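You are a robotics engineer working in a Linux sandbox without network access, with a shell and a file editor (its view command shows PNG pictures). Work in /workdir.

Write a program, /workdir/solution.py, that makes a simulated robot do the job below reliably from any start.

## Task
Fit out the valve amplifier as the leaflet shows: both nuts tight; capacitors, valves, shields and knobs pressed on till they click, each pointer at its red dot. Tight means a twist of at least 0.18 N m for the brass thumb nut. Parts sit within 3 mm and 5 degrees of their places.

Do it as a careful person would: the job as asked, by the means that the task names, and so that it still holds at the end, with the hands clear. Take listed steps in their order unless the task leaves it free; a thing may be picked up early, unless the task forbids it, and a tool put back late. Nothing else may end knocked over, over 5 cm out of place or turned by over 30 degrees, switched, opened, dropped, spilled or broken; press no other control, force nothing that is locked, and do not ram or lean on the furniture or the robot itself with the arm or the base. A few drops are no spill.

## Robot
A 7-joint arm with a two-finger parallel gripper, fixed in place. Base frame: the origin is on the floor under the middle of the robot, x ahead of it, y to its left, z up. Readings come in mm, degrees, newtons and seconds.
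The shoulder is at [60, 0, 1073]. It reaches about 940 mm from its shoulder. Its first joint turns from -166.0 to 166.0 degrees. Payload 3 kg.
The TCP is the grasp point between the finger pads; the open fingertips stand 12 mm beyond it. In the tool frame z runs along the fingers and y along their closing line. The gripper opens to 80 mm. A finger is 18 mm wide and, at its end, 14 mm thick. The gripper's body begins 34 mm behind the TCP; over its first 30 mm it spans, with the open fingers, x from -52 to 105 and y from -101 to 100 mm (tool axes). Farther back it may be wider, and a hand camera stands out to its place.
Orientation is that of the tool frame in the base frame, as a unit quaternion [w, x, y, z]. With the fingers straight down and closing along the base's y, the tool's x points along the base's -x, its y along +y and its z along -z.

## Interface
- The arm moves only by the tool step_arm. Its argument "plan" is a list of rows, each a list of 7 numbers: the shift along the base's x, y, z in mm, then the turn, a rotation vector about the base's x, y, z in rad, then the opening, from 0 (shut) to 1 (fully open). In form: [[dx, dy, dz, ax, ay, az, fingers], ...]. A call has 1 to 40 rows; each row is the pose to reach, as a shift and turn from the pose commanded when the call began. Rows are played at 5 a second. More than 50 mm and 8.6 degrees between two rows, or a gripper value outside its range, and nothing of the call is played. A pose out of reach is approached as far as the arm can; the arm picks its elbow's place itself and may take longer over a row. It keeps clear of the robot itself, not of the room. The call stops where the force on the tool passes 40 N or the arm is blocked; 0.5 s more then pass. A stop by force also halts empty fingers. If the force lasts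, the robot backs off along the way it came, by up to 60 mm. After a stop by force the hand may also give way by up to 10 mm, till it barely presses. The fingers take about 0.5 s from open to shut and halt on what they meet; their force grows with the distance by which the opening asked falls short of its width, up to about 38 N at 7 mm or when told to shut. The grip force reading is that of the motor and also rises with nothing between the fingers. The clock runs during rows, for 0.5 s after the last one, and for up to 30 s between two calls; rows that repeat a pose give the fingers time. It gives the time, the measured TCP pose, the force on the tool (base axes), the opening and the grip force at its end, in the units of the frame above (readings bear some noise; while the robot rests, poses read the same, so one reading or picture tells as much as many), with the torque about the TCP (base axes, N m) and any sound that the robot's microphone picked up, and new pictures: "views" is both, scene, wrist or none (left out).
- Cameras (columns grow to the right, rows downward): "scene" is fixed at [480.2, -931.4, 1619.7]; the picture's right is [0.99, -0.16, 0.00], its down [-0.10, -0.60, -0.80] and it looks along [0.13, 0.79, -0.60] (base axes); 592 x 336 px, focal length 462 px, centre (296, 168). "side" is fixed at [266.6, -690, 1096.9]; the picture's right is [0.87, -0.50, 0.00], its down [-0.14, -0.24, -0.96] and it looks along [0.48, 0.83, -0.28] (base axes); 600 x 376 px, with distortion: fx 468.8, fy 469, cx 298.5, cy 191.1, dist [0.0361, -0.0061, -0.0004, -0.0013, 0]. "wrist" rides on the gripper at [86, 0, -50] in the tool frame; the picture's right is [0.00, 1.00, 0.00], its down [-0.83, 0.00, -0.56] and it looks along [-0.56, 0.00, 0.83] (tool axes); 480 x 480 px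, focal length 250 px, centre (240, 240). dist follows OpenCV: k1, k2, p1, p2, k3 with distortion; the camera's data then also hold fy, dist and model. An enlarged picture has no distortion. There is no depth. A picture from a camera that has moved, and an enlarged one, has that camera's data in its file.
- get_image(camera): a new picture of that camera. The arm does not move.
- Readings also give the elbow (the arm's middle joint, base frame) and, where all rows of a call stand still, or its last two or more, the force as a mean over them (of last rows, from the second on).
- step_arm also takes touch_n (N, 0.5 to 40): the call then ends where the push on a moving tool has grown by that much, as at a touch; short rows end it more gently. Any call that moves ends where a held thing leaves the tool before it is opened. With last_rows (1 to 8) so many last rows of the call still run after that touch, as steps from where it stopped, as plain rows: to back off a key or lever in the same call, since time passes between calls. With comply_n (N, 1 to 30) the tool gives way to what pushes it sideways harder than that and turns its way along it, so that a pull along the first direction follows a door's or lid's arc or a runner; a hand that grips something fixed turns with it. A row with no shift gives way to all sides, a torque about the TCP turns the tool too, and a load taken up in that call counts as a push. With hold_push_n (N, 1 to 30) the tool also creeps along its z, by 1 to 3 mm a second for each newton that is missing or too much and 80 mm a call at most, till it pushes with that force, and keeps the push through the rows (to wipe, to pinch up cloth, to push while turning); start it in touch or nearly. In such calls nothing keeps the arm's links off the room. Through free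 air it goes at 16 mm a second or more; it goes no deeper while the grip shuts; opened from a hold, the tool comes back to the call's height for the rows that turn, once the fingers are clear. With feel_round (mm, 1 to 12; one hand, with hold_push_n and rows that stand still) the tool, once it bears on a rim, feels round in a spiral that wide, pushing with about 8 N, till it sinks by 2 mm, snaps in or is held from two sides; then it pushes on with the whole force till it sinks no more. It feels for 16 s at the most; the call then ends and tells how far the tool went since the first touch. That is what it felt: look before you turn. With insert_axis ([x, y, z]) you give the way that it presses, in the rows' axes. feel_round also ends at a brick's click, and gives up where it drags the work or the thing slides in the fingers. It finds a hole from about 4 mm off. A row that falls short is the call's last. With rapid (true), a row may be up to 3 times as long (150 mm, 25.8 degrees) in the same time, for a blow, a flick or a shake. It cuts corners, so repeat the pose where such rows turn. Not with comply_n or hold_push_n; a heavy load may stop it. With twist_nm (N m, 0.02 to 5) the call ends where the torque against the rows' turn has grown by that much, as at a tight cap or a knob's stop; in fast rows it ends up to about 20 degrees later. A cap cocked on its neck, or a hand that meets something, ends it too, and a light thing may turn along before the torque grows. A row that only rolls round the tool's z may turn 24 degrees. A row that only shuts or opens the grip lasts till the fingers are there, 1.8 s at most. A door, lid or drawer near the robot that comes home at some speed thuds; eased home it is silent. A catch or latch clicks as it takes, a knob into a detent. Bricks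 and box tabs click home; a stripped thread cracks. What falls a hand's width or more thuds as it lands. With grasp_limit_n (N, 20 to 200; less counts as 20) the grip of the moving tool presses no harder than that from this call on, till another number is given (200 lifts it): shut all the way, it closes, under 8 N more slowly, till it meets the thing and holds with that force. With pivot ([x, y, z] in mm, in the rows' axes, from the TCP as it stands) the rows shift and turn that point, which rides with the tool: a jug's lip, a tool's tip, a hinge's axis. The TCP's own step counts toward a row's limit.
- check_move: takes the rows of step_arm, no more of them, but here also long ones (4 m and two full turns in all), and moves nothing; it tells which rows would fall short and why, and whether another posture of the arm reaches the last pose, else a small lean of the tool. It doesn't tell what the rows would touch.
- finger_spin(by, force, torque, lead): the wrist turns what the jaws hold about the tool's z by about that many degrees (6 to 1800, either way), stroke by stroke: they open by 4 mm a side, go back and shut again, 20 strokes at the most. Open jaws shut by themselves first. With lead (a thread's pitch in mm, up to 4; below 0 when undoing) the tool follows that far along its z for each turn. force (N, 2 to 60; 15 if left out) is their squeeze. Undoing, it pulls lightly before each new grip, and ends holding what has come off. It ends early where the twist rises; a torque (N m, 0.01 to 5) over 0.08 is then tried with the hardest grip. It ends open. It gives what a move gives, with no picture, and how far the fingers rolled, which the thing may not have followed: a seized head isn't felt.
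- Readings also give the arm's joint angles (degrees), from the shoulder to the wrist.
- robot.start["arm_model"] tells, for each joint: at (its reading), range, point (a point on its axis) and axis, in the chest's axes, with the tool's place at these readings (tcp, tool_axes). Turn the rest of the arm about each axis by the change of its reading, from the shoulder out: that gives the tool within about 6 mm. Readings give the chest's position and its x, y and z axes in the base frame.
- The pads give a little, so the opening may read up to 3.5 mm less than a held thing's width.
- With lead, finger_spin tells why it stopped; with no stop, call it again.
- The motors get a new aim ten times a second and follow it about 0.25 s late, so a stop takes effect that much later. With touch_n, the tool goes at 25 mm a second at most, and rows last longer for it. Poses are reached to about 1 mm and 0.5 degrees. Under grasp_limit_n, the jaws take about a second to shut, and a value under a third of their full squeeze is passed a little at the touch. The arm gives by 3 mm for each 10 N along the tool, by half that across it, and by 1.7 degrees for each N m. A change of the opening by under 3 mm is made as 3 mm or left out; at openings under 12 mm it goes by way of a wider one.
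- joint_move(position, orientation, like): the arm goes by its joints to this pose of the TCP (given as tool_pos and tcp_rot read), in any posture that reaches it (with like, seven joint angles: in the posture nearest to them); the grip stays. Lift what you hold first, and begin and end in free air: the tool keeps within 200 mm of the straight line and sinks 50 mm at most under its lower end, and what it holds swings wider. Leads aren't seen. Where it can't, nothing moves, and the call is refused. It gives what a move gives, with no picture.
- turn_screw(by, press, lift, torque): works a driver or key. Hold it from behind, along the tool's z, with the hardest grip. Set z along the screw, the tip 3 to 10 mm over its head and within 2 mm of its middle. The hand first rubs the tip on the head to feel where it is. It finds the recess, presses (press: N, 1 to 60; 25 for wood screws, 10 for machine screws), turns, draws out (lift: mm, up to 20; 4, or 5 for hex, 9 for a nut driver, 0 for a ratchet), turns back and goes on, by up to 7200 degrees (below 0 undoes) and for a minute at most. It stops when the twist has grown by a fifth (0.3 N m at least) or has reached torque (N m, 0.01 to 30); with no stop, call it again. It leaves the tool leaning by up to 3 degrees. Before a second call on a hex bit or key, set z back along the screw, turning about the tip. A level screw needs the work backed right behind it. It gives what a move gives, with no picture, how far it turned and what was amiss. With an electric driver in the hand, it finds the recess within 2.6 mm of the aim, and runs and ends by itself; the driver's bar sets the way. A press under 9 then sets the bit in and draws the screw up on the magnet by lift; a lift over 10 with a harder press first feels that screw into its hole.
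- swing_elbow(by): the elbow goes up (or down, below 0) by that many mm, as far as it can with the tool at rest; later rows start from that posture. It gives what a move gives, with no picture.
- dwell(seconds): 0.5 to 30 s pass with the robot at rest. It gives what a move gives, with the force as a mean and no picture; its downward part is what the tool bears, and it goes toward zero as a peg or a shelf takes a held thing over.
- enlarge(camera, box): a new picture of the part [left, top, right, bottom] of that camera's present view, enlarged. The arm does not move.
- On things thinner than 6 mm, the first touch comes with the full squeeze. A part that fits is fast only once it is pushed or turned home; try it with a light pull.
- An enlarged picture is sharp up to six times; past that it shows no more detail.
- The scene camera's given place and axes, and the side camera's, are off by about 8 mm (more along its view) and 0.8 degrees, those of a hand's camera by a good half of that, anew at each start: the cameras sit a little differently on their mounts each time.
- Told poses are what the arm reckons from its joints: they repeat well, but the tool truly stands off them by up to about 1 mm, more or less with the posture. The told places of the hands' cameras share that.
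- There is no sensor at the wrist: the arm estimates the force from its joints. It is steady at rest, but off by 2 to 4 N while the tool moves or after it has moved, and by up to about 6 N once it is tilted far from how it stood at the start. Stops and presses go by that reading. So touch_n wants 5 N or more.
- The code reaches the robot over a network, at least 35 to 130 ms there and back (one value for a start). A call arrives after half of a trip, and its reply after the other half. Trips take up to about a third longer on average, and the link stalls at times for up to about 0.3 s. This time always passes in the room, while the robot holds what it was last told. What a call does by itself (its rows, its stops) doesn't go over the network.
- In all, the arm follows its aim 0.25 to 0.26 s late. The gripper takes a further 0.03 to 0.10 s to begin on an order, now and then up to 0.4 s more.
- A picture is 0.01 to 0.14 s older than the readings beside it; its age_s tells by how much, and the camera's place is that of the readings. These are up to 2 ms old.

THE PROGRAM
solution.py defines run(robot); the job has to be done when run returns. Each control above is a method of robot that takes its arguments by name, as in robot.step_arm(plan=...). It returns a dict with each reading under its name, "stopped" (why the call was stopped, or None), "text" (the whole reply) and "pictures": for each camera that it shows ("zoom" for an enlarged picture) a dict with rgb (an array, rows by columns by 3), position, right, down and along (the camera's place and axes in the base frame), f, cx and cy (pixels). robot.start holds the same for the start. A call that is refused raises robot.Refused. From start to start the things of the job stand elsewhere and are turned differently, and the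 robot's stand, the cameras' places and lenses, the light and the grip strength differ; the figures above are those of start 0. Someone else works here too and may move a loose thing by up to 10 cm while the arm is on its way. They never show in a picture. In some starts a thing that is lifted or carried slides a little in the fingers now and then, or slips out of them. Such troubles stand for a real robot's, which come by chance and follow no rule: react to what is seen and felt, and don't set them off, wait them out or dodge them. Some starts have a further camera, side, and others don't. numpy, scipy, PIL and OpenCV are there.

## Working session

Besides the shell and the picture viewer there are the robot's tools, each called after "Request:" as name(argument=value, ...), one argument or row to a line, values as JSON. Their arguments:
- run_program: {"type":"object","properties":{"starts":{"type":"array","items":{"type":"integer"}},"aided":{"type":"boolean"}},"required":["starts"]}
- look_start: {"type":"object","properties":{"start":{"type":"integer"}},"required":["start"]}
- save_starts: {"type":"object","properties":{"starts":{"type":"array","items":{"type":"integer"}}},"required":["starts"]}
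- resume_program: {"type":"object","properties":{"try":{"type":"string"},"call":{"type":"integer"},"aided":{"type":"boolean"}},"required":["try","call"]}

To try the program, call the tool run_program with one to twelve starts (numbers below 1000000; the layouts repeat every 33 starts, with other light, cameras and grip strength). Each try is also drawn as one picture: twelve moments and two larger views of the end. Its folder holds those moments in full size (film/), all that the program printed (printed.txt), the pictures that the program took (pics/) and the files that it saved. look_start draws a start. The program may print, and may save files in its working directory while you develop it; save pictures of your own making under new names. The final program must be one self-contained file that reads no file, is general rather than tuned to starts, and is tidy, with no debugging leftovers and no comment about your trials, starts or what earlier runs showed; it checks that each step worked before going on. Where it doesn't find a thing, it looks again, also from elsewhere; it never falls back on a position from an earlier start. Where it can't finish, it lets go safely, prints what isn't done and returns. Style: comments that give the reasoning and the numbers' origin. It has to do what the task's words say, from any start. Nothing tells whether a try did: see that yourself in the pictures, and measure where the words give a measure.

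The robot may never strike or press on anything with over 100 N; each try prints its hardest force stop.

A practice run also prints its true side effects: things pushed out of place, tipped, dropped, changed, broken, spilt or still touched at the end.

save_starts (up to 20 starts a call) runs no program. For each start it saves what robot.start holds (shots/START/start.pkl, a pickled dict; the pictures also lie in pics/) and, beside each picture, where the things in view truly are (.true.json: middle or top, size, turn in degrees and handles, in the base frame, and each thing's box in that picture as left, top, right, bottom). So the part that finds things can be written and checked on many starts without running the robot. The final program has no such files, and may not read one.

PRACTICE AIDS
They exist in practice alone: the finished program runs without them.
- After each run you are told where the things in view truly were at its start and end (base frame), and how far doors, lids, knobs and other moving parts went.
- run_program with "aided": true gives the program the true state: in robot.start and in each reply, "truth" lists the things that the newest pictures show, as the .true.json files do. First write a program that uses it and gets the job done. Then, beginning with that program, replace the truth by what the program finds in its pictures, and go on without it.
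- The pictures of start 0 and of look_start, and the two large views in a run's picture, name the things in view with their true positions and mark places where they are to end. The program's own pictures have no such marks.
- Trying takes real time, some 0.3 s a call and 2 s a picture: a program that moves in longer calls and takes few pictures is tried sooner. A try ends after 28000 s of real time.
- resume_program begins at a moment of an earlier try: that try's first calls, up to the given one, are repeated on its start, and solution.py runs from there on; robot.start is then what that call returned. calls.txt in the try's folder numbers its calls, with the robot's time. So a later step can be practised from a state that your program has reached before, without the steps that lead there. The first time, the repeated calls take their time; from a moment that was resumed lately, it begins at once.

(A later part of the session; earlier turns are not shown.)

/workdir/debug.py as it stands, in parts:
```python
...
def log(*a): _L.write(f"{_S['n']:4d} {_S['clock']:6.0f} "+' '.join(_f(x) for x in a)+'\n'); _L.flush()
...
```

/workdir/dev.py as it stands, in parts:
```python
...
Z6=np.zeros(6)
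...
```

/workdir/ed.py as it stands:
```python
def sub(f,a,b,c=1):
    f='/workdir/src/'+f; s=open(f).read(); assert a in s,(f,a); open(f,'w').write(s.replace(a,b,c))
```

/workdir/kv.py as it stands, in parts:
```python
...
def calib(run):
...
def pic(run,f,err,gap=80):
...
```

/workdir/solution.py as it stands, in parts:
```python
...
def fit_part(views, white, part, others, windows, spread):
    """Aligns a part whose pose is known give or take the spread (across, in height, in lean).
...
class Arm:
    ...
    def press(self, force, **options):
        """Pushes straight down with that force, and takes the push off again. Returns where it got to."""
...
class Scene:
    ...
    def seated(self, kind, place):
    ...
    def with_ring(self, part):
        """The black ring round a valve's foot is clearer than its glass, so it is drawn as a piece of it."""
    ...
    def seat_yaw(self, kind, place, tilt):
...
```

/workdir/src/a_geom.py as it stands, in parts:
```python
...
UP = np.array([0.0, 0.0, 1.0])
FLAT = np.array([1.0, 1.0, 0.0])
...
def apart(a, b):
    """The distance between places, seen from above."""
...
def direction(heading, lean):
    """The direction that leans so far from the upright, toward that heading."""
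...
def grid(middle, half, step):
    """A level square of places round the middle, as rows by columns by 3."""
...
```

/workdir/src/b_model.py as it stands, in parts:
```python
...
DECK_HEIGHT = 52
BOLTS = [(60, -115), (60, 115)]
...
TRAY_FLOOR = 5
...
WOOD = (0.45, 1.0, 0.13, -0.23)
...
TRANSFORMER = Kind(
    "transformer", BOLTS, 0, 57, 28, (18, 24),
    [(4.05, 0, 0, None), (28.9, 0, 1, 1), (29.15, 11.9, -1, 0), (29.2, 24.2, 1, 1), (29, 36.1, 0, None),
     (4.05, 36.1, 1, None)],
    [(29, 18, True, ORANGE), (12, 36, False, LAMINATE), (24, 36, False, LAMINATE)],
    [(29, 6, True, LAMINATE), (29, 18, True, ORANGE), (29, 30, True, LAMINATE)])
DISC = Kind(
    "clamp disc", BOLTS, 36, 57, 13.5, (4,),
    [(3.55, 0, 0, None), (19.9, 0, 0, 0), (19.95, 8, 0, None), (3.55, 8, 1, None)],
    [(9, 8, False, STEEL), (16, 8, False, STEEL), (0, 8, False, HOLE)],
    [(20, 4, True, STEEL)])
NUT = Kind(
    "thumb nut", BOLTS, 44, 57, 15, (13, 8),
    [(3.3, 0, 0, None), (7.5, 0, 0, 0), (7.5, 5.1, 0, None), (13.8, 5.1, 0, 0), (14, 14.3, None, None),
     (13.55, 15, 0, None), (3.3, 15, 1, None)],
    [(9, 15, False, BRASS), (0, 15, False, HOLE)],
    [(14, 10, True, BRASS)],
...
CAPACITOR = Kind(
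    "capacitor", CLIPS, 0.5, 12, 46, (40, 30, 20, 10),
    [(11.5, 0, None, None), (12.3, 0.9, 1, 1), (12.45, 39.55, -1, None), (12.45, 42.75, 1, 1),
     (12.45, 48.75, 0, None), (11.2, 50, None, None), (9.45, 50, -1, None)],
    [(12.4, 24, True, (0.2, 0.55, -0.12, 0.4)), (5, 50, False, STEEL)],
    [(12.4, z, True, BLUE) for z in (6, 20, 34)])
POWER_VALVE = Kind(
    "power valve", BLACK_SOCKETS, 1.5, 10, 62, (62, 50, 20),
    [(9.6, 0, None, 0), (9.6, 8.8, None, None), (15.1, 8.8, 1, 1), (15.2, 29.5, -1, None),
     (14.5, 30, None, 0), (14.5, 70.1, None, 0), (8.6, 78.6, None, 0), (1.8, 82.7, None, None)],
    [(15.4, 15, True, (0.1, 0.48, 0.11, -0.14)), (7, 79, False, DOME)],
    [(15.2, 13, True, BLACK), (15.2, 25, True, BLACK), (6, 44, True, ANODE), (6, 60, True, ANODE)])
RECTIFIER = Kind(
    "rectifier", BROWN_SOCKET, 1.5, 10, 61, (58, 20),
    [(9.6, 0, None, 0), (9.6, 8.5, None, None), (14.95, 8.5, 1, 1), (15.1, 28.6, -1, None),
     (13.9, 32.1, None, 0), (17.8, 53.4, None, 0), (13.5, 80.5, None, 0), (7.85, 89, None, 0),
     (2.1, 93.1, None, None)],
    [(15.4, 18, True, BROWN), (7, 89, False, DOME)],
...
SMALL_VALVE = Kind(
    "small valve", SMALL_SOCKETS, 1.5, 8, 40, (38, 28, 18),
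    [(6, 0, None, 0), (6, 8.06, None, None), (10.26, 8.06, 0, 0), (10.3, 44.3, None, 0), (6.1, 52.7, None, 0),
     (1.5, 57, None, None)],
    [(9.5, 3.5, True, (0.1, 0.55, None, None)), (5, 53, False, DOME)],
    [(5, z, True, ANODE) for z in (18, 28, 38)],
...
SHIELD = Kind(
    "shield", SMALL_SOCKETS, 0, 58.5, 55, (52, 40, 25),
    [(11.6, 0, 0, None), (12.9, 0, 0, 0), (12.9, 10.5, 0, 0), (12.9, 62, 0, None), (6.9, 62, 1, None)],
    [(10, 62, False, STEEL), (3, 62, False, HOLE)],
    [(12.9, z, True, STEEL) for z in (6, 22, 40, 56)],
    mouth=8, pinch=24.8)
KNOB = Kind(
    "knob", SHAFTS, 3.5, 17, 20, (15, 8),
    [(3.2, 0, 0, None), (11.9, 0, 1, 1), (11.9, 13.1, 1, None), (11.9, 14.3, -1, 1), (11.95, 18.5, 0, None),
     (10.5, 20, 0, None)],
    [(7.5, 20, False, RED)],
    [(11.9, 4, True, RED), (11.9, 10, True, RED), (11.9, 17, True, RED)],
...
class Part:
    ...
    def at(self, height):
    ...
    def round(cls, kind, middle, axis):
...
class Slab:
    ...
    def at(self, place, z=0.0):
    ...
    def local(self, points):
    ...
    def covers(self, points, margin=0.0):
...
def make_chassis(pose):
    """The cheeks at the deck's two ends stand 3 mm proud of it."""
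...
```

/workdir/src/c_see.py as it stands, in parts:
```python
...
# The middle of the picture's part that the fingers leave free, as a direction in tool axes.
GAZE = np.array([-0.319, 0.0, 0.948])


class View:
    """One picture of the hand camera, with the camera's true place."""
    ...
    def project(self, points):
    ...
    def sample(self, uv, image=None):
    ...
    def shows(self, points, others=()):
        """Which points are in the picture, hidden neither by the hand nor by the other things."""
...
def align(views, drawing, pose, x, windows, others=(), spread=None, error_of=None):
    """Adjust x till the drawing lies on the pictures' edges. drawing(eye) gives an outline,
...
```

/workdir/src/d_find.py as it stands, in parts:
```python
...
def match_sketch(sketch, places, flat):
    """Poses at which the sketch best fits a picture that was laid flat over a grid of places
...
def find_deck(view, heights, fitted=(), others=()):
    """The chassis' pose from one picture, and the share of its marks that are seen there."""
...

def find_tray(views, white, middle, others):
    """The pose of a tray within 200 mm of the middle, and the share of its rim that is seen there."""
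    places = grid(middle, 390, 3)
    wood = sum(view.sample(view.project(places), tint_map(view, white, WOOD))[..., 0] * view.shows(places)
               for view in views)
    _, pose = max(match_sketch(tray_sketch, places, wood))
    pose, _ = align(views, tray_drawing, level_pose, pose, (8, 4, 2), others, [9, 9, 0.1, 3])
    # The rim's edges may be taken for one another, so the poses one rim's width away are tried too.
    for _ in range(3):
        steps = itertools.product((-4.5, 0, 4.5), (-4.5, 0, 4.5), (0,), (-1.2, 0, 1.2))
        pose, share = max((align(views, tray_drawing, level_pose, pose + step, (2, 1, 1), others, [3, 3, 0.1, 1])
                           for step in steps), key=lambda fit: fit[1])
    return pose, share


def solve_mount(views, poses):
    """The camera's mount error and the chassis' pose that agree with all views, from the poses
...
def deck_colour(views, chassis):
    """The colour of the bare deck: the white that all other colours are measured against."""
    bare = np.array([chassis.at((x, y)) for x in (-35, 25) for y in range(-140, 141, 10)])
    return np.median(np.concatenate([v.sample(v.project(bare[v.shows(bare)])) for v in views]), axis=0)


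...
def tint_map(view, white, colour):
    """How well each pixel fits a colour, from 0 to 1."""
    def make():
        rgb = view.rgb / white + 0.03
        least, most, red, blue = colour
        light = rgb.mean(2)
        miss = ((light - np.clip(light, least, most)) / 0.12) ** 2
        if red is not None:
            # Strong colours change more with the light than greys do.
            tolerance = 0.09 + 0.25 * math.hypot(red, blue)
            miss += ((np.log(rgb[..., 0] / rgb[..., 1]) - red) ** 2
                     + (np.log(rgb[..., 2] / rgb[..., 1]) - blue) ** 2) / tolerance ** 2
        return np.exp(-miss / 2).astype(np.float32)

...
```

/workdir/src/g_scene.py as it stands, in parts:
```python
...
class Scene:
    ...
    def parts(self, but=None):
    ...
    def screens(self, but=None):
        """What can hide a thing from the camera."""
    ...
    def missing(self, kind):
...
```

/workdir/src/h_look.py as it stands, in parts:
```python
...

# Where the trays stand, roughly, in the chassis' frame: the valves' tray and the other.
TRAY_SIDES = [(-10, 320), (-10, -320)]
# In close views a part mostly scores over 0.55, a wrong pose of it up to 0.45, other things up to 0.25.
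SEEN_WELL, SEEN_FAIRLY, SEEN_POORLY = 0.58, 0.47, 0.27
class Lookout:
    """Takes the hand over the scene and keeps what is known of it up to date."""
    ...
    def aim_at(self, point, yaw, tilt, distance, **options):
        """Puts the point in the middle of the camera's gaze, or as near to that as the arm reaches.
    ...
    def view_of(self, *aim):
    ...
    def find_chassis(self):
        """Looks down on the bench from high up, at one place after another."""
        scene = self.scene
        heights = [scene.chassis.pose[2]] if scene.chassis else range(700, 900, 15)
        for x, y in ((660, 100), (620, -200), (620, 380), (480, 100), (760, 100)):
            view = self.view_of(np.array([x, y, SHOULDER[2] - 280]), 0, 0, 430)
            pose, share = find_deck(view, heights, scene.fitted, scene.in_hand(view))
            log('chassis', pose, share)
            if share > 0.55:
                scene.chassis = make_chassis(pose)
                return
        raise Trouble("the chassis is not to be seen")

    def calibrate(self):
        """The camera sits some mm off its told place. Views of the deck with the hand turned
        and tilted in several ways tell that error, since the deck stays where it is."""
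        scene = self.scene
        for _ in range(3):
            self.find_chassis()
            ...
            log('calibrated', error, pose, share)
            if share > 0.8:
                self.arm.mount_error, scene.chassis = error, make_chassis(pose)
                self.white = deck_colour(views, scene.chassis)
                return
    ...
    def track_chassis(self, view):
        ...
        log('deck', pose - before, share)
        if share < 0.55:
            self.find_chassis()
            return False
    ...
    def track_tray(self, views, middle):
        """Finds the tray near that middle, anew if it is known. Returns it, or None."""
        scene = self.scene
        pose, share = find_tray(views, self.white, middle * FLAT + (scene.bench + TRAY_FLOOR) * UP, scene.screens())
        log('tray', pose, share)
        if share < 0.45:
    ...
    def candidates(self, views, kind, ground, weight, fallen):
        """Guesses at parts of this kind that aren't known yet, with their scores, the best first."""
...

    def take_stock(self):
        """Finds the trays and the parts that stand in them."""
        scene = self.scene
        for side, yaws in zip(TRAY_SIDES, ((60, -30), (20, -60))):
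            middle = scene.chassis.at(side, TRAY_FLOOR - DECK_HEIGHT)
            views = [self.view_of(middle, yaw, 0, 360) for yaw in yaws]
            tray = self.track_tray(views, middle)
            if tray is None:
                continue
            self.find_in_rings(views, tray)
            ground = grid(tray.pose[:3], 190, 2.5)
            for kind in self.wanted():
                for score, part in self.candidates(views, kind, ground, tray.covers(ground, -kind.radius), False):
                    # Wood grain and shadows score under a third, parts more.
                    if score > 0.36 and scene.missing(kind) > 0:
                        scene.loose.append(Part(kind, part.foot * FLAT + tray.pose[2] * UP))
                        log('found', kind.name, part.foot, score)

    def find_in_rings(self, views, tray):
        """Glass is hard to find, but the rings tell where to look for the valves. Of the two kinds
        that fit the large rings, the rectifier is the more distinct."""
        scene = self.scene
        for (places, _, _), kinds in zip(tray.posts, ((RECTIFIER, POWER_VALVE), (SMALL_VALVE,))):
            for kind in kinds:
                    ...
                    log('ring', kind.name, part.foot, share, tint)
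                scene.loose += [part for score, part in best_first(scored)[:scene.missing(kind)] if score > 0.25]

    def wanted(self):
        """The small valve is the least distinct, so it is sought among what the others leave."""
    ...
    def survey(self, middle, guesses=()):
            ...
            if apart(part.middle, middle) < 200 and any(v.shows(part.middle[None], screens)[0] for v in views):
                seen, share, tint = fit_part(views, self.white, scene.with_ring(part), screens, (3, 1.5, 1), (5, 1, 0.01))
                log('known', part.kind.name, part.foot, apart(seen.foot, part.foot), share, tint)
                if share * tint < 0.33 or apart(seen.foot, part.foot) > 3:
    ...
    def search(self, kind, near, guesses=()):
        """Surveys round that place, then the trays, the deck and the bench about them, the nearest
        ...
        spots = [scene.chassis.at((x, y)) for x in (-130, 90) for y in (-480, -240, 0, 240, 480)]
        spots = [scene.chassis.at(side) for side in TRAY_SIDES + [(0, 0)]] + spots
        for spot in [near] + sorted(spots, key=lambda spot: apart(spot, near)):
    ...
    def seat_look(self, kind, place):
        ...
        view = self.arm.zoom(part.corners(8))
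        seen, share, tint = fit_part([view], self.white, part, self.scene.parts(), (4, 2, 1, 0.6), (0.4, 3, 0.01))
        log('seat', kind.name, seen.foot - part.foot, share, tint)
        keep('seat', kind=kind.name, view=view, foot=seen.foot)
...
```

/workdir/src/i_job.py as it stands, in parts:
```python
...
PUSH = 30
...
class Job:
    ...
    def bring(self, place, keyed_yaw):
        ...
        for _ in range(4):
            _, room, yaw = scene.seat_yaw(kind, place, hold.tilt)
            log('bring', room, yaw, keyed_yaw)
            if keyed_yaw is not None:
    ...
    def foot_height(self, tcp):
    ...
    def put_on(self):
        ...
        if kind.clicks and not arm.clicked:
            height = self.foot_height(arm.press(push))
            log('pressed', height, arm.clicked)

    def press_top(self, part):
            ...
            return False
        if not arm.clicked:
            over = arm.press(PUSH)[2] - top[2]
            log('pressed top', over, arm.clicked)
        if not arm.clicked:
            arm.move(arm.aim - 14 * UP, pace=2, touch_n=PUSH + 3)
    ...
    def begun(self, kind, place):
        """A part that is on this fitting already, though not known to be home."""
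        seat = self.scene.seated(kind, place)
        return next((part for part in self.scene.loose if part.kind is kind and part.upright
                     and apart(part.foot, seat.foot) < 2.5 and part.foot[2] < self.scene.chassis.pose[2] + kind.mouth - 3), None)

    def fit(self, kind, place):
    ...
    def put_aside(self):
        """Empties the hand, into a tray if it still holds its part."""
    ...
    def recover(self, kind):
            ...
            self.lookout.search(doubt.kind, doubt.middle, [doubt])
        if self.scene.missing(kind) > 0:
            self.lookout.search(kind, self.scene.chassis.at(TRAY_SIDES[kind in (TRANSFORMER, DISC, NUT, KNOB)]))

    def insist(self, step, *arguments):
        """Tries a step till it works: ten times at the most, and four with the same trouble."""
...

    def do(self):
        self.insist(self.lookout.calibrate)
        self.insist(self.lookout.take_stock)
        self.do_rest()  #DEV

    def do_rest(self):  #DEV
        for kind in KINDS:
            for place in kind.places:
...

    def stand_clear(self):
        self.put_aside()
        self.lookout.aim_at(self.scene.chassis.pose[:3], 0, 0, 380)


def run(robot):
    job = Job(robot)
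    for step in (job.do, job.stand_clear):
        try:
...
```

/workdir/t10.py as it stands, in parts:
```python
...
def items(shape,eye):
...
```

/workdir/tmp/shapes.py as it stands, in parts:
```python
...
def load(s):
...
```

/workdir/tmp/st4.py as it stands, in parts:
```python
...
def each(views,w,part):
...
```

View /workdir/tmp/m.png

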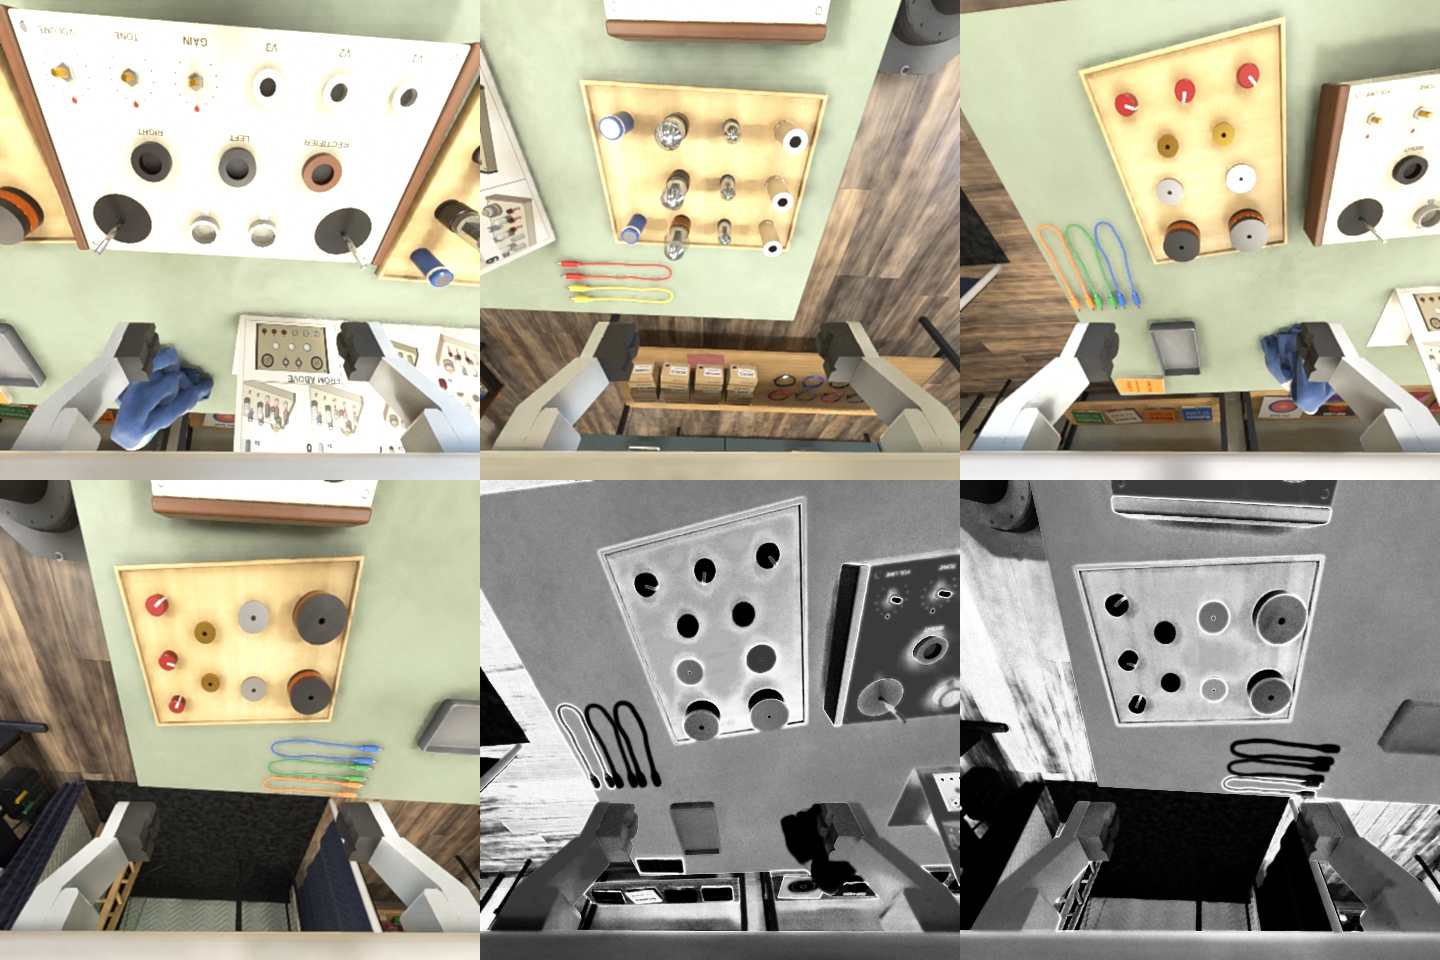

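```bash
cd /workdir; cat > tmp/wh.py <<'E'
exec(open('/workdir/kv.py').read())
seen=set(); D=[]
for d in sorted(glob.glob('/workdir/runs/0*/log.txt'),reverse=True):
    run=d.split('/')[-2]; s=run.split('start')[1]
    t=open(d).read()
    if s in seen or 'calibrated' not in t or ' found ' not in t: continue
    seen.add(s)
    err,deck=calib(run); V=[pic(run,f,err) for f in sorted(glob.glob(f'/workdir/runs/{run}/pics/*_wrist.png'))[:14]]
    ch=make_chassis(deck); w=deck_colour(V[2:8],ch)
    n=[int(l.split()[0]) for l in t.split('\n') if ' tray [' in l][:2]
    D.append((run,V[n[0]-1:n[0]+1],V[n[1]-1:n[1]+1],deck,w,V[2:8]))
    def med(P): return np.median(np.concatenate([v.sample(v.project(P[v.shows(P,[ch])])) for v in V[2:8] if v.shows(P,[ch]).any()]),0)
    ring=lambda pl,r,z: np.array([ch.at(p,z)+r*direction(a,90) for p in pl for a in range(0,360,20)])
    pad=med(ring(BOLTS,20,0)); cheek=med(np.array([ch.at((x,y),3) for x in range(-80,81,10) for y in (-166,166)]))
    bench=med(np.array([ch.at((x,y),-52) for x in (135,150,-135,-150) for y in range(-140,141,20)]))
    print(s.rjust(2),w.round(),'pad',pad/w,'cheek',cheek/w,'bench',bench/w)
pickle.dump(D,open('/workdir/tmp/stock.pkl','wb'))
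E
python3 tmp/wh.py
```

```text
63 [217. 208. 181.] pad [0.24 0.24 0.25] cheek [0.55 0.39 0.32] bench [0.61 0.66 0.63]
62 [241. 244. 231.] pad [0.3  0.3  0.29] cheek [0.62 0.45 0.35] bench [0.65 0.69 0.63]
61 [222. 218. 194.] pad [0.24 0.24 0.24] cheek [0.61 0.45 0.36] bench [0.63 0.67 0.62]
60 [246. 230. 208.] pad [0.26 0.26 0.27] cheek [0.56 0.41 0.34] bench [0.65 0.7  0.66]
59 [237. 221. 186.] pad [0.26 0.24 0.25] cheek [0.55 0.39 0.32] bench [0.64 0.67 0.63]
58 [255. 255. 255.] pad [0.34 0.32 0.29] cheek [0.74 0.53 0.39] bench [0.83 0.85 0.71]
57 [201. 196. 182.] pad [0.23 0.23 0.25] cheek [0.53 0.38 0.31] bench [0.59 0.64 0.62]
56 [254. 233. 193.] pad [0.28 0.26 0.26] cheek [0.6  0.43 0.33] bench [0.68 0.71 0.67]
55 [234. 238. 220.] pad [0.27 0.26 0.27] cheek [0.53 0.38 0.3 ] bench [0.62 0.67 0.61]
54 [237. 228. 199.] pad [0.25 0.25 0.27] cheek [0.52 0.38 0.3 ] bench [0.55 0.6  0.59]
53 [254. 254. 236.] pad [0.3  0.28 0.28] cheek [0.6  0.41 0.33] bench [0.75 0.75 0.69]
52 [236. 220. 196.] pad [0.29 0.28 0.28] cheek [0.6  0.43 0.33] bench [0.68 0.72 0.65]
51 [215. 215. 199.] pad [0.23 0.24 0.26] cheek [0.55 0.39 0.33] bench [0.64 0.71 0.68]
50 [254. 252. 238.] pad [0.28 0.27 0.28] cheek [0.61 0.43 0.34] bench [0.66 0.69 0.65]
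49 [220. 202. 172.] pad [0.26 0.24 0.24] cheek [0.52 0.37 0.29] bench [0.62 0.66 0.61]
48 [172. 166. 153.] pad [0.22 0.22 0.25] cheek [0.56 0.42 0.36] bench [0.62 0.69 0.68]
47 [225. 221. 200.] pad [0.26 0.25 0.27] cheek [0.59 0.43 0.35] bench [0.64 0.69 0.65]
46 [234. 233. 218.] pad [0.24 0.24 0.26] cheek [0.52 0.38 0.31] bench [0.61 0.67 0.65]
 5 [240. 235. 215.] pad [0.25 0.25 0.26] cheek [0.59 0.43 0.36] bench [0.63 0.68 0.64]
 2 [251. 235. 201.] pad [0.23 0.23 0.25] cheek [0.59 0.43 0.36] bench [0.61 0.66 0.64]
10 [229. 223. 206.] pad [0.27 0.27 0.28] cheek [0.59 0.42 0.35] bench [0.66 0.71 0.67]
 0 [240. 242. 224.] pad [0.24 0.25 0.28] cheek [0.56 0.42 0.35] bench [0.6  0.66 0.65]
 1 [254. 251. 233.] pad [0.26 0.25 0.25] cheek [0.59 0.41 0.32] bench [0.65 0.67 0.63]
```

```bash
cd /workdir; python3 - <<'E'
from ed import sub
sub('d_find.py','''    """The colour of the bare deck: the white that all other colours are measured against."""
    bare = np.array([chassis.at((x, y)) for x in (-35, 25) for y in range(-140, 141, 10)])
    return np.median(np.concatenate([v.sample(v.project(bare[v.shows(bare)])) for v in views]), axis=0)
''','''    """The colour of the bare deck: the white that all other colours are measured against. Where it is
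    too bright for the camera, it is reckoned from the transformers' pads, which are a quarter as bright."""
    def colour(points):
        return np.median(np.concatenate([v.sample(v.project(points))[v.shows(points)] for v in views]), axis=0)

    deck = colour(np.array([chassis.at((x, y)) for x in (-35, 25) for y in range(-140, 141, 10)]))
    pads = colour(np.array([chassis.at(bolt) + 20 * direction(a, 90) for bolt in BOLTS for a in range(0, 360, 20)]))
    reckoned, sound = pads / [0.255, 0.25, 0.26], deck < CLIPPED
    if sound.any():
        reckoned *= np.mean(deck[sound] / reckoned[sound])
    return np.where(sound, deck, np.maximum(deck, reckoned)).astype(np.float32)
''')
sub('d_find.py','''        rgb = view.rgb / white + 0.03
        least, most, red, blue = colour
        light = rgb.mean(2)
''','''        rgb = view.rgb / white + 0.03
        least, most, red, blue = colour
        if red is not None:
            # A clipped channel may be as bright as the colour has it.
            hue = np.exp([red, 0, blue])
            rgb = np.where(view.rgb < CLIPPED, rgb, (rgb / hue).max(2, keepdims=True) * hue)
        light = rgb.mean(2)
''')
sub('c_see.py','''GAZE = np.array([-0.319, 0.0, 0.948])
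''','''GAZE = np.array([-0.319, 0.0, 0.948])
# From this level on, grain apart, a channel tells only that there is at least so much light.
CLIPPED = 250
''')
E
cat > tmp/tr.py <<'E'
exec(open('/workdir/kv.py').read())
D=pickle.load(open('/workdir/tmp/stock.pkl','rb'))
for run,A,B,deck,w,C in D:
    ch=make_chassis(deck); w=deck_colour(C,ch); s=f'{run[-2:]} {w.round()}'
    for views,side in zip((A,B),TRAY_SIDES):
        middle=ch.at(side,TRAY_FLOOR-DECK_HEIGHT); places=grid(middle,390,3)
        res=[]
        seen=[v.shows(places,[ch]) for v in views]
        def flat(f): return sum(v.sample(v.project(places),f(v))[...,0]*m for v,m in zip(views,seen))
        def mean(f):
            x=flat(f)/np.maximum(sum(seen),1); return np.where(sum(seen)>0,x,np.median(x[sum(seen)>0])).astype(np.float32)
        for fl in (flat(lambda v:tint_map(v,w,WOOD)), mean(lambda v:tint_map(v,w,WOOD)), mean(lambda v:v.rgb[...,0].copy()), mean(lambda v:v.rgb[...,0]-v.rgb[...,2])):
            res.append(max(match_sketch(tray_sketch,places,fl)))
        best=max((align(views, tray_drawing, level_pose, p, (8, 4, 2, 1), [ch], [9, 9, 0.1, 3]) for _,p in res),key=lambda f:f[1])
        s+=' | '+' '.join(f'{m:.2f}/{apart(np.array(p),best[0]):3.0f}' for m,p in res)+f' ({best[1]:.2f})'
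    print(s)
E
python3 tmp/tr.py
```

```text
63 [217. 208. 181.] | 0.61/  4 0.58/  4 0.35/  4 0.51/  1 (0.86) | 0.50/  4 0.50/  2 0.38/199 0.59/  2 (0.76)
62 [241. 244. 231.] | 0.51/  4 0.53/  4 0.33/196 0.55/  1 (0.86) | 0.40/  2 0.42/  2 0.49/179 0.56/  2 (0.64)
61 [222. 218. 194.] | 0.59/  2 0.60/  2 0.32/  5 0.54/  2 (0.89) | 0.53/  1 0.54/  1 0.42/198 0.60/  4 (0.86)
60 [246. 230. 208.] | 0.57/  1 0.59/  1 0.33/206 0.54/  1 (0.90) | 0.49/  2 0.50/  2 0.44/196 0.60/  2 (0.85)
59 [237. 221. 186.] | 0.58/  2 0.56/  2 0.33/219 0.50/  1 (0.85) | 0.46/  6 0.48/  1 0.39/199 0.59/  1 (0.85)
58 [339. 326. 284.] | 0.62/  3 0.63/  3 0.36/198 0.48/  2 (0.88) | 0.51/  1 0.52/  1 0.44/182 0.51/  1 (0.83)
57 [201. 196. 182.] | 0.58/  2 0.58/  2 0.39/206 0.52/  2 (0.76) | 0.53/  6 0.52/  2 0.45/192 0.60/  2 (0.88)
56 [268. 233. 193.] | 0.59/  4 0.60/  4 0.34/212 0.50/  1 (0.88) | 0.50/  2 0.50/  2 0.46/201 0.58/  2 (0.86)
55 [234. 238. 220.] | 0.58/  1 0.60/  1 0.34/200 0.54/  1 (0.82) | 0.46/  1 0.47/  1 0.37/179 0.58/  1 (0.64)
54 [237. 228. 199.] | 0.57/  4 0.57/  2 0.31/212 0.49/  2 (0.85) | 0.53/  2 0.54/  2 0.47/194 0.63/  2 (0.84)
53 [284. 262. 236.] | 0.46/  8 0.46/  2 0.37/201 0.39/  2 (0.76) | 0.51/  2 0.52/  2 0.41/187 0.38/  2 (0.85)
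52 [236. 220. 196.] | 0.52/  1 0.55/  1 0.31/208 0.52/  1 (0.91) | 0.45/  2 0.47/  2 0.46/192 0.59/  2 (0.71)
51 [215. 215. 199.] | 0.58/  1 0.59/  1 0.33/208 0.53/  1 (0.63) | 0.52/  1 0.53/  1 0.35/171 0.60/  1 (0.64)
50 [260. 255. 238.] | 0.55/  2 0.58/  2 0.31/  5 0.55/  2 (0.89) | 0.46/  1 0.48/  1 0.47/180 0.55/  1 (0.67)
49 [220. 202. 172.] | 0.51/  8 0.52/  5 0.39/204 0.47/  2 (0.84) | 0.41/  3 0.42/  2 0.44/180 0.58/  3 (0.86)
48 [172. 166. 153.] | 0.56/  3 0.56/  3 0.32/210 0.51/  1 (0.84) | 0.56/  4 0.57/  4 0.44/195 0.63/  1 (0.86)
47 [225. 221. 200.] | 0.56/  1 0.57/  1 0.35/208 0.54/  1 (0.85) | 0.49/  6 0.52/  3 0.39/191 0.60/  2 (0.80)
46 [234. 233. 218.] | 0.61/  2 0.62/  2 0.28/  5 0.57/  2 (0.94) | 0.49/  2 0.50/  2 0.48/180 0.58/  2 (0.80)
t5 [240. 235. 215.] | 0.55/  0 0.57/  0 0.35/  4 0.52/  0 (0.82) | 0.49/  1 0.50/  1 0.37/182 0.57/  1 (0.63)
t2 [251. 235. 201.] | 0.59/  1 0.60/  1 0.35/  6 0.52/  2 (0.85) | 0.52/  1 0.53/  1 0.40/ 64 0.57/  1 (0.71)
10 [229. 223. 206.] | 0.58/  1 0.60/  1 0.33/212 0.55/  1 (0.92) | 0.42/  4 0.47/  1 0.49/193 0.58/  1 (0.92)
t0 [240. 242. 224.] | 0.64/  1 0.64/  1 0.32/  7 0.58/  1 (0.86) | 0.56/  2 0.57/  2 0.46/203 0.64/  2 (0.89)
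t1 [274. 257. 233.] | 0.56/  1 0.58/  1 0.35/204 0.53/  1 (0.89) | 0.49/  2 0.50/  2 0.47/198 0.60/  2 (0.70)
```

```bash
cd /workdir; python3 - <<'E'
from ed import sub
sub('d_find.py','''    places = grid(middle, 390, 3)
    wood = sum(view.sample(view.project(places), tint_map(view, white, WOOD))[..., 0] * view.shows(places)
               for view in views)
    _, pose = max(match_sketch(tray_sketch, places, wood))
    pose, _ = align(views, tray_drawing, level_pose, pose, (8, 4, 2), others, [9, 9, 0.1, 3])
''','''    places, fits = grid(middle, 390, 3), []
    seen = np.array([view.shows(places, others[:1]) for view in views])
    # It stands out from the bench as being of the wood's colour, and as being the yellower.
    for cue in (lambda view: tint_map(view, white, WOOD), lambda view: view.rgb[..., 0] - view.rgb[..., 2]):
        flats = np.array([view.sample(view.project(places), cue(view))[..., 0] for view in views])
        flat = ((flats * seen).sum(0) + 0.01 * flats.mean()) / (seen.sum(0) + 0.01)
        _, pose = max(match_sketch(tray_sketch, places, flat.astype(np.float32)))
        fits.append(align(views, tray_drawing, level_pose, pose, (8, 4, 2), others, [9, 9, 0.1, 3]))
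    pose, _ = max(fits, key=lambda fit: fit[1])
''')
sub('d_find.py','def find_tray(views, white, middle, others):','def find_tray(views, white, middle, chassis, parts):')
sub('d_find.py','''    places, fits = grid(middle, 390, 3), []
    seen = np.array([view.shows(places, others[:1]) for view in views])''','''    places, others, fits = grid(middle, 390, 3), [chassis, *parts], []
    seen = np.array([view.shows(places, [chassis]) for view in views])''')
sub('h_look.py','''        pose, share = find_tray(views, self.white, middle * FLAT + (scene.bench + TRAY_FLOOR) * UP, scene.screens())
''','''        middle = middle * FLAT + (scene.bench + TRAY_FLOOR) * UP
        pose, share = find_tray(views, self.white, middle, scene.chassis, scene.parts())
''')
s=open('src/h_look.py').read()
a=s.index('    def take_stock(self):'); b=s.index('    def find_in_rings')
s=s[:a]+'''    def take_stock(self):
        """Finds the trays and the parts that stand in them; looks from other sides while any is missing."""
        scene = self.scene
        for yaws, distance in (((50, -35), 360), ((95, 10), 330), ((140, -70), 400)):
            for side, kinds in TRAYS.items():
                if any(scene.missing(kind) > 0 for kind in kinds):
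                    middle = scene.chassis.at(side, TRAY_FLOOR - DECK_HEIGHT)
                    views = [self.view_of(middle, yaw, 0, distance) for yaw in yaws]
                    tray = self.track_tray(views, middle)
                    if tray:
                        self.find_in_rings(views, tray)
                        self.find_on_floor(views, tray, [kind for kind in self.wanted() if kind in kinds])

    def find_on_floor(self, views, tray, kinds):
        scene, ground = self.scene, grid(tray.pose[:3], 190, 2.5)
        for kind in kinds:
            for score, part in self.candidates(views, kind, ground, tray.covers(ground, -kind.radius), False):
                # Wood grain and shadows score under a third, parts more.
                if score > 0.36 and scene.missing(kind) > 0:
                    scene.loose.append(Part(kind, part.foot * FLAT + tray.pose[2] * UP))
                    log('found', kind.name, part.foot, score)

'''+s[b:]
open('src/h_look.py','w').write(s)
sub('h_look.py','''# Where the trays stand, roughly, in the chassis' frame: the valves' tray and the other.
TRAY_SIDES = [(-10, 320), (-10, -320)]''','''# The trays stand at the chassis' two ends (places in its frame); this is what comes in each.
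TRAYS = {(-10, 320): (CAPACITOR, POWER_VALVE, RECTIFIER, SMALL_VALVE, SHIELD),
         (-10, -320): (TRANSFORMER, DISC, NUT, KNOB)}''')
sub('h_look.py','for side in TRAY_SIDES + [(0, 0)]]','for side in [*TRAYS, (0, 0)]]')
sub('h_look.py','[:scene.missing(kind)] if score > 0.25]','[:scene.missing(kind)] if score > 0.2]')
sub('i_job.py','''        if self.scene.missing(kind) > 0:
            self.lookout.search(kind, self.scene.chassis.at(TRAY_SIDES[kind in (TRANSFORMER, DISC, NUT, KNOB)]))
''','''        for side, kinds in TRAYS.items():
            if kind in kinds and self.scene.missing(kind) > 0:
                self.lookout.search(kind, self.scene.chassis.at(side))
''')
E
cat > tmp/tk.py <<'E'
exec(open('/workdir/kv.py').read())
from multiprocessing import Pool
D=pickle.load(open('/workdir/tmp/stock.pkl','rb'))
def one(i):
    global log
    run,A,B,deck,w,C=D[i]; L=[]
    log=lambda *a: L.append(a)
    sc=Scene(); sc.chassis=make_chassis(deck); lo=Lookout(None,sc); lo.white=deck_colour(C,sc.chassis)
    t=time.time()
    for views,(side,kinds) in zip((A,B),TRAYS.items()):
        tray=lo.track_tray(views,sc.chassis.at(side,-47))
        lo.find_in_rings(views,tray); lo.find_on_floor(views,tray,[k for k in lo.wanted() if k in kinds])
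    S={}
    for a in L:
        if a[0]=='found': S.setdefault(a[1],[]).append(a[3])
        if a[0]=='ring' and any(p.kind.name==a[1] and apart(p.foot,a[2])<1 for p in sc.loose): S.setdefault(a[1],[]).append(a[3]*a[4])
    rect=[sc.trays[0].local(p.foot)[1].round() for p in sc.loose if p.kind is RECTIFIER]
    return f"{run[-2:]} {len(sc.loose)} {np.round([a[2] for a in L if a[0]=='tray'],2)} {rect[0]} "+' '.join(f'{k[:3]}:{min(v):.2f}' for k,v in S.items())+f' {time.time()-t:.0f}s'
import os; print(os.cpu_count())
with Pool(4) as p: print('\n'.join(p.map(one,range(len(D)))))
E
time python3 tmp/tk.py
```

```text
2
63 20 [0.86 0.83] 72.0 rec:0.54 pow:0.48 sma:0.50 cap:0.61 shi:0.81 tra:0.65 cla:0.87 thu:0.90 kno:0.57 15s
62 20 [0.86 0.84] 72.0 rec:0.58 pow:0.44 sma:0.42 cap:0.60 shi:0.80 tra:0.73 cla:0.76 thu:0.92 kno:0.54 14s
61 20 [0.89 0.86] 72.0 rec:0.59 pow:0.48 sma:0.46 cap:0.65 shi:0.85 tra:0.72 cla:0.92 thu:0.88 kno:0.54 13s
60 20 [0.9  0.86] 72.0 rec:0.62 pow:0.52 sma:0.49 cap:0.61 shi:0.91 tra:0.75 cla:0.85 thu:0.91 kno:0.59 17s
59 20 [0.86 0.87] 72.0 rec:0.55 pow:0.45 sma:0.38 cap:0.64 shi:0.77 tra:0.69 cla:0.86 thu:0.90 kno:0.49 16s
58 20 [0.9  0.88] 72.0 rec:0.65 pow:0.56 sma:0.51 cap:0.63 shi:0.85 tra:0.70 cla:0.90 thu:0.88 kno:0.61 15s
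57 20 [0.86 0.89] 72.0 rec:0.61 pow:0.49 sma:0.51 cap:0.69 shi:0.86 tra:0.67 cla:0.95 thu:0.91 kno:0.54 16s
56 20 [0.88 0.89] 72.0 rec:0.56 pow:0.42 sma:0.45 cap:0.65 shi:0.80 tra:0.77 cla:0.92 thu:0.90 kno:0.55 16s
55 20 [0.83 0.85] 72.0 rec:0.60 pow:0.52 sma:0.43 cap:0.69 shi:0.85 tra:0.75 cla:0.89 thu:0.92 kno:0.52 15s
54 20 [0.86 0.88] 72.0 rec:0.56 pow:0.50 sma:0.50 cap:0.68 shi:0.87 tra:0.72 cla:0.91 thu:0.88 kno:0.50 16s
53 20 [0.82 0.88] 72.0 rec:0.55 pow:0.49 sma:0.38 cap:0.58 shi:0.73 tra:0.64 cla:0.66 thu:0.80 kno:0.50 17s
52 20 [0.91 0.86] 72.0 rec:0.56 pow:0.44 sma:0.43 cap:0.60 shi:0.85 tra:0.69 cla:0.90 thu:0.90 kno:0.57 14s
51 20 [0.87 0.86] 72.0 rec:0.59 pow:0.50 sma:0.50 cap:0.73 shi:0.86 tra:0.74 cla:0.93 thu:0.92 kno:0.54 15s
50 20 [0.89 0.89] 72.0 rec:0.62 pow:0.50 sma:0.49 cap:0.63 shi:0.91 tra:0.78 cla:0.93 thu:0.91 kno:0.64 17s
49 20 [0.84 0.86] 72.0 rec:0.56 pow:0.37 sma:0.44 cap:0.59 shi:0.83 tra:0.75 cla:0.73 thu:0.87 kno:0.51 11s
48 20 [0.85 0.85] 72.0 rec:0.54 pow:0.45 sma:0.53 cap:0.69 shi:0.83 tra:0.62 cla:0.92 thu:0.91 kno:0.53 14s
47 20 [0.85 0.93] 72.0 rec:0.60 pow:0.48 sma:0.48 cap:0.62 shi:0.74 tra:0.65 cla:0.88 thu:0.90 kno:0.45 12s
46 20 [0.93 0.84] 72.0 rec:0.59 pow:0.52 sma:0.57 cap:0.70 shi:0.91 tra:0.82 cla:0.96 thu:0.93 kno:0.60 14s
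t5 20 [0.89 0.86] 72.0 rec:0.60 pow:0.46 sma:0.54 cap:0.67 shi:0.76 tra:0.74 cla:0.87 thu:0.89 kno:0.56 15s
t2 20 [0.84 0.84] 72.0 rec:0.54 pow:0.43 sma:0.38 cap:0.62 shi:0.78 tra:0.54 cla:0.82 thu:0.88 kno:0.44 11s
10 20 [0.91 0.92] 72.0 rec:0.59 pow:0.50 sma:0.45 cap:0.67 shi:0.83 tra:0.71 cla:0.91 thu:0.93 kno:0.52 16s
t0 20 [0.87 0.9 ] 72.0 rec:0.51 pow:0.50 sma:0.57 cap:0.68 shi:0.77 tra:0.79 cla:0.91 thu:0.90 kno:0.51 11s
t1 20 [0.89 0.87] 72.0 rec:0.58 pow:0.46 sma:0.51 cap:0.71 shi:0.88 tra:0.80 cla:0.94 thu:0.89 kno:0.57 16s
real	1m27.831s
user	2m48.847s
sys	0m2.412s
```

```bash
cd /workdir; cat > tmp/mg.py <<'E'
import glob,re,sys
nums=lambda s:[float(x) for x in re.findall(r'-?\d+\.?\d*',s)]
for pat in sys.argv[1:]:
  for f in sorted(glob.glob(f'/workdir/runs/{pat}*/log.txt')):
    L=open(f).read().split('\n'); o=f.split('/')[-2]
    g=lambda key:[l for l in L if key in l[:45]]
    d=[nums(l)[-1] for l in g(' deck [')]; c=[nums(l)[-1] for l in g(' chassis [')]; cal=[nums(l)[-1] for l in g(' calibrated')]
    cl=sorted((round(nums(l)[-1]*nums(l)[-2],2),nums(l)[-2],l.split()[3]) for l in g(' close '))[:2]
    se=sorted((nums(l)[-2],l.split()[3]) for l in g(' seat ') if l.split()[3] in ('transformer','clamp','thumb','knob'))[:2]
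    po=[round(nums(l[l.index('off'):])[0],1) for l in g('pointer off')]
    print(o,'chassis',c[:1],'cal',cal,'deck',sorted(d)[:2],'close',cl,'seat',se,po)
E
python3 tmp/mg.py 050 053
```

```text
050_start52 chassis [0.89] cal [0.94] deck [0.87, 0.9] close [(0.11, 0.98, 'knob'), (0.13, 0.97, 'knob')] seat [(0.79, 'transformer'), (0.8, 'transformer')] [0.2, 0.0, -1.0]
050_start53 chassis [0.65] cal [0.83] deck [0.73, 0.76] close [(0.5, 0.99, 'capacitor'), (0.66, 0.92, 'transformer')] seat [(0.78, 'transformer'), (0.79, 'transformer')] []
050_start54 chassis [0.96] cal [0.94] deck [0.87, 0.87] close [(0.17, 0.97, 'knob'), (0.27, 0.96, 'knob')] seat [(0.8, 'transformer'), (0.83, 'transformer')] [-1.1, 0.3, 0.6]
050_start55 chassis [0.94] cal [0.93] deck [0.83, 0.83] close [(0.09, 0.98, 'knob'), (0.16, 0.95, 'knob')] seat [(0.8, 'transformer'), (0.8, 'transformer')] [-0.5, -1.9, -7.7]
050_start56 chassis [0.91] cal [0.94] deck [0.85, 0.85] close [(0.02, 0.99, 'knob'), (0.17, 0.98, 'knob')] seat [(0.8, 'transformer'), (0.9, 'transformer')] [0.6, -1.3, -0.2]
050_start57 chassis [0.92] cal [0.94] deck [0.85, 0.88] close [(0.0, 0.1, 'clamp'), (0.08, 0.97, 'knob')] seat [(0.77, 'transformer'), (0.8, 'transformer')] [-6.5, -6.4, -6.8, -6.7]
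053_start58 chassis [0.63] cal [0.82] deck [0.79, 0.8] close [(0.36, 0.99, 'capacitor'), (0.37, 0.93, 'clamp')] seat [(0.78, 'transformer'), (0.9, 'transformer')] []
053_start59 chassis [0.85] cal [0.92] deck [0.72, 0.83] close [(0.0, 0.0, 'knob'), (0.03, 0.96, 'knob')] seat [(0.78, 'transformer'), (0.9, 'transformer')] [-0.1, 0.5, -0.3]
053_start60 chassis [0.9] cal [0.94] deck [0.87, 0.87] close [(0.17, 0.98, 'knob'), (0.23, 0.98, 'knob')] seat [(0.81, 'transformer'), (0.91, 'knob')] [0.3, -0.0, 0.1]
053_start61 chassis [0.94] cal [0.94] deck [0.83, 0.89] close [(0.07, 0.96, 'knob'), (0.28, 0.98, 'knob')] seat [(0.8, 'transformer'), (0.87, 'transformer')] [-0.0, -0.7, 0.1]
053_start62 chassis [0.91] cal [0.9] deck [0.76, 0.8] close [(0.0, 0.0, 'knob'), (0.02, 0.96, 'knob')] seat [(0.76, 'transformer'), (0.78, 'transformer')] [-1.3, -4.0, -0.6, 0.3]
053_start63 chassis [0.91] cal [0.93] deck [0.85, 0.85] close [(0.1, 0.96, 'knob'), (0.4, 0.61, 'power')] seat [(0.76, 'transformer'), (0.83, 'transformer')] [1.1, -0.5, 0.4]
```

```bash
cd /workdir; cat > tmp/fd.py <<'E'
exec(open('/workdir/kv.py').read())
for run in ('053_start58','050_start53','053_start60'):
    F=sorted(glob.glob(f'/workdir/runs/{run}/pics/*_wrist.png'))
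    for g in (1,1.25):
        V=[pic(run,f,Z6) for f in F[1:12]]
        for v in V: v.rgb=np.minimum(v.rgb*g,255)
        p,s=find_deck(V[0],range(700,900,15)); ps=[find_deck(v,[p[2]]) for v in V[1:7]]
        e,q,sh=solve_mount(V[1:7],[x[0] for x in ps])
        wrong=[align([V[0]],deck_drawing,level_pose,p+d,(7,4,2,1))[1] for d in ([25,0,0,0],[0,53,0,0],[0,75,0,0],[30,30,0,10],[0,0,30,0])]
        print(run,g,p,round(s,2),np.round([x[1] for x in ps],2),e,round(sh,2),'wrong',np.round(wrong,2),'tray view',round(find_deck(V[9],[791])[1],2))
E
python3 tmp/fd.py
```

```text
053_start58 1 [651.09  59.77 780.89   2.5 ] 0.63 [0.81 0.78 0.76 0.89 0.81 0.83] [ -1.82  -4.26 -10.78  -0.18  -0.59   0.14] 0.82 wrong [0.11 0.13 0.33 0.09 0.2 ] tray view 0.2
053_start58 1.25 [651.43  59.48 779.09   2.64] 0.53 [0.63 0.6  0.28 0.67 0.67 0.69] [ -2.03  -4.62 -11.39  -0.31  -0.57   0.2 ] 0.64 wrong [0.08 0.11 0.29 0.05 0.18] tray view 0.17
050_start53 1 [678.79  72.5  797.5   -4.41] 0.65 [0.81 0.76 0.83 0.78 0.89 0.86] [-4.21 -2.37  6.78  0.36  0.09 -0.09] 0.83 wrong [0.11 0.14 0.28 0.08 0.2 ] tray view 0.27
050_start53 1.25 [680.03  72.18 794.24  -4.26] 0.4 [0.64 0.58 0.64 0.56 0.76 0.68] [-4.38 -2.71  6.39  0.22  0.12 -0.09] 0.64 wrong [0.07 0.11 0.19 0.04 0.17] tray view 0.29
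053_start60 1 [641.27  60.28 790.62  -1.81] 0.9 [0.92 0.95 0.9  0.96 0.95 0.96] [-1.65  4.16  1.03  0.17 -0.05  0.1 ] 0.94 wrong [0.2  0.34 0.34 0.13 0.33] tray view 0.24
053_start60 1.25 [641.29  60.29 790.6   -1.82] 0.89 [0.89 0.86 0.81 0.94 0.9  0.86] [-1.67  4.13  1.    0.16 -0.04  0.08] 0.88 wrong [0.21 0.32 0.34 0.12 0.31] tray view 0.25
```

```bash
cd /workdir; python3 - <<'E'
from ed import sub
sub('h_look.py','            if share > 0.55:\n','            if share > DECK_SEEN:\n')
sub('h_look.py','            if share > 0.8:\n','            if share > DECK_SEEN + 0.1:\n')
sub('h_look.py','        if share < 0.55:\n','        if share < DECK_SEEN + 0.05:\n')
sub('h_look.py','# In close views a part mostly','''# At a wrong pose up to a third of the deck's marks meet an edge; at the right one 0.6 or more, even in glare.
DECK_SEEN = 0.45
# In close views a part mostly''')
sub('h_look.py','''                seen, share, tint = fit_part(views, self.white, scene.with_ring(part), screens, (3, 1.5, 1), (5, 1, 0.01))
''','''                drawn = scene.with_ring(part)
                seen, share, tint = fit_part(views, self.white, drawn, screens, (3, 1.5, 1), (5, 1, 0.01))
''')
sub('i_job.py','''            height = self.foot_height(arm.press(push))
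            log('pressed', height, arm.clicked)
''','''            arm.press(push)
            log('pressed', self.foot_height(arm.tcp), arm.clicked)
''')
sub('i_job.py','''        if not arm.clicked:
            over = arm.press(PUSH)[2] - top[2]
            log('pressed top', over, arm.clicked)
''','''        over = 0 if arm.clicked else arm.press(PUSH)[2] - top[2]
        log('pressed top', over, arm.clicked)
''')
sub('i_job.py','''        seat = self.scene.seated(kind, place)
        return next((part for part in self.scene.loose if part.kind is kind and part.upright
                     and apart(part.foot, seat.foot) < 2.5 and part.foot[2] < self.scene.chassis.pose[2] + kind.mouth - 3), None)
''','''        mouth = self.scene.chassis.at(place, kind.mouth)
        return next((part for part in self.scene.loose if part.kind is kind and part.upright
                     and apart(part.foot, mouth) < 2.5 and part.foot[2] < mouth[2] - 3), None)
''')
sub('i_job.py','''    def stand_clear(self):
        self.put_aside()
        self.lookout.aim_at(self.scene.chassis.pose[:3], 0, 0, 380)
''','''    def stand_clear(self):
        if self.scene.chassis:
            self.insist(self.put_aside)
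            self.lookout.aim_at(self.scene.chassis.pose[:3], 0, 0, 380)
''')
sub('i_job.py','''    def do(self):
        self.insist(self.lookout.calibrate)''','''    def fit_out(self):
        self.insist(self.lookout.calibrate)''')
sub('i_job.py','(job.do, job.stand_clear)','(job.fit_out, job.stand_clear)')
E
cat > final.py <<'E'
import glob,re
s=''.join(open(f).read() for f in sorted(glob.glob('/workdir/src/*.py')))
s=s.replace('        self.do_rest()  #DEV\n\n    def do_rest(self):  #DEV\n','')
L=[l for l in s.split('\n') if '#DEV' not in l and not re.match(r'\s*(for view in views: )?(log|keep|spy|checkpoint)\(',l)]
open('/workdir/solution.py','w').write('\n'.join(L))
print(len(L),[(i+1,len(l)) for i,l in enumerate(L) if len(l)>120])
E
python3 final.py; python3 -m py_compile solution.py; python3 -m pyflakes solution.py 2>&1 | head; grep -n "log(\|keep(\|spy\|DEV\|truth" solution.py; python3 - <<'E'
import ast,re
s=open('/workdir/solution.py').read(); t=ast.parse(s)
for n in ast.walk(t):
    if isinstance(n,(ast.FunctionDef,ast.ClassDef)) and len(re.findall(r'\b'+n.name+r'\b',s))<2: print('unused def',n.name)
    if isinstance(n,ast.FunctionDef):
        st={x.id for x in ast.walk(n) if isinstance(x,ast.Name) and isinstance(x.ctx,ast.Store)}|{a.arg for a in n.args.args}
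        ld={x.id for x in ast.walk(n) if isinstance(x,ast.Name) and isinstance(x.ctx,ast.Load)}
        if st-ld-{'_','self'}: print(n.name,st-ld-{'_'})
for n in t.body:
    if isinstance(n,ast.Assign):
        for x in ast.walk(n.targets[0]):
            if isinstance(x,ast.Name) and len(re.findall(r'\b'+x.id+r'\b',s))<2: print('unused',x.id)
E
```

```text
2037 []
python3.13: No module named pyflakes
743:            miss += ((np.log(rgb[..., 0] / rgb[..., 1]) - red) ** 2
744:                     + (np.log(rgb[..., 2] / rgb[..., 1]) - blue) ** 2) / tolerance ** 2
unused def run
unused def __post_init__
seat_look {'tint'}
bring {'room'}
```

```bash
cd /workdir; python3 - <<'E'
from ed import sub
sub('h_look.py','''        seen, share, tint = fit_part([view], self.white, part, self.scene.parts(), (4, 2, 1, 0.6), (0.4, 3, 0.01))
        log('seat', kind.name, seen.foot - part.foot, share, tint)''','''        seen, share, _ = fit_part([view], self.white, part, self.scene.parts(), (4, 2, 1, 0.6), (0.4, 3, 0.01))
        log('seat', kind.name, seen.foot - part.foot, share, _)''')
sub('i_job.py','''            _, room, yaw = scene.seat_yaw(kind, place, hold.tilt)
            log('bring', room, yaw, keyed_yaw)''','''            _, _, yaw = scene.seat_yaw(kind, place, hold.tilt)
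            log('bring', _, yaw, keyed_yaw)''')
E
python3 final.py; python3 -m py_compile solution.py; cp solution.py old/clean_v1.py
```

```text
2037 []
```

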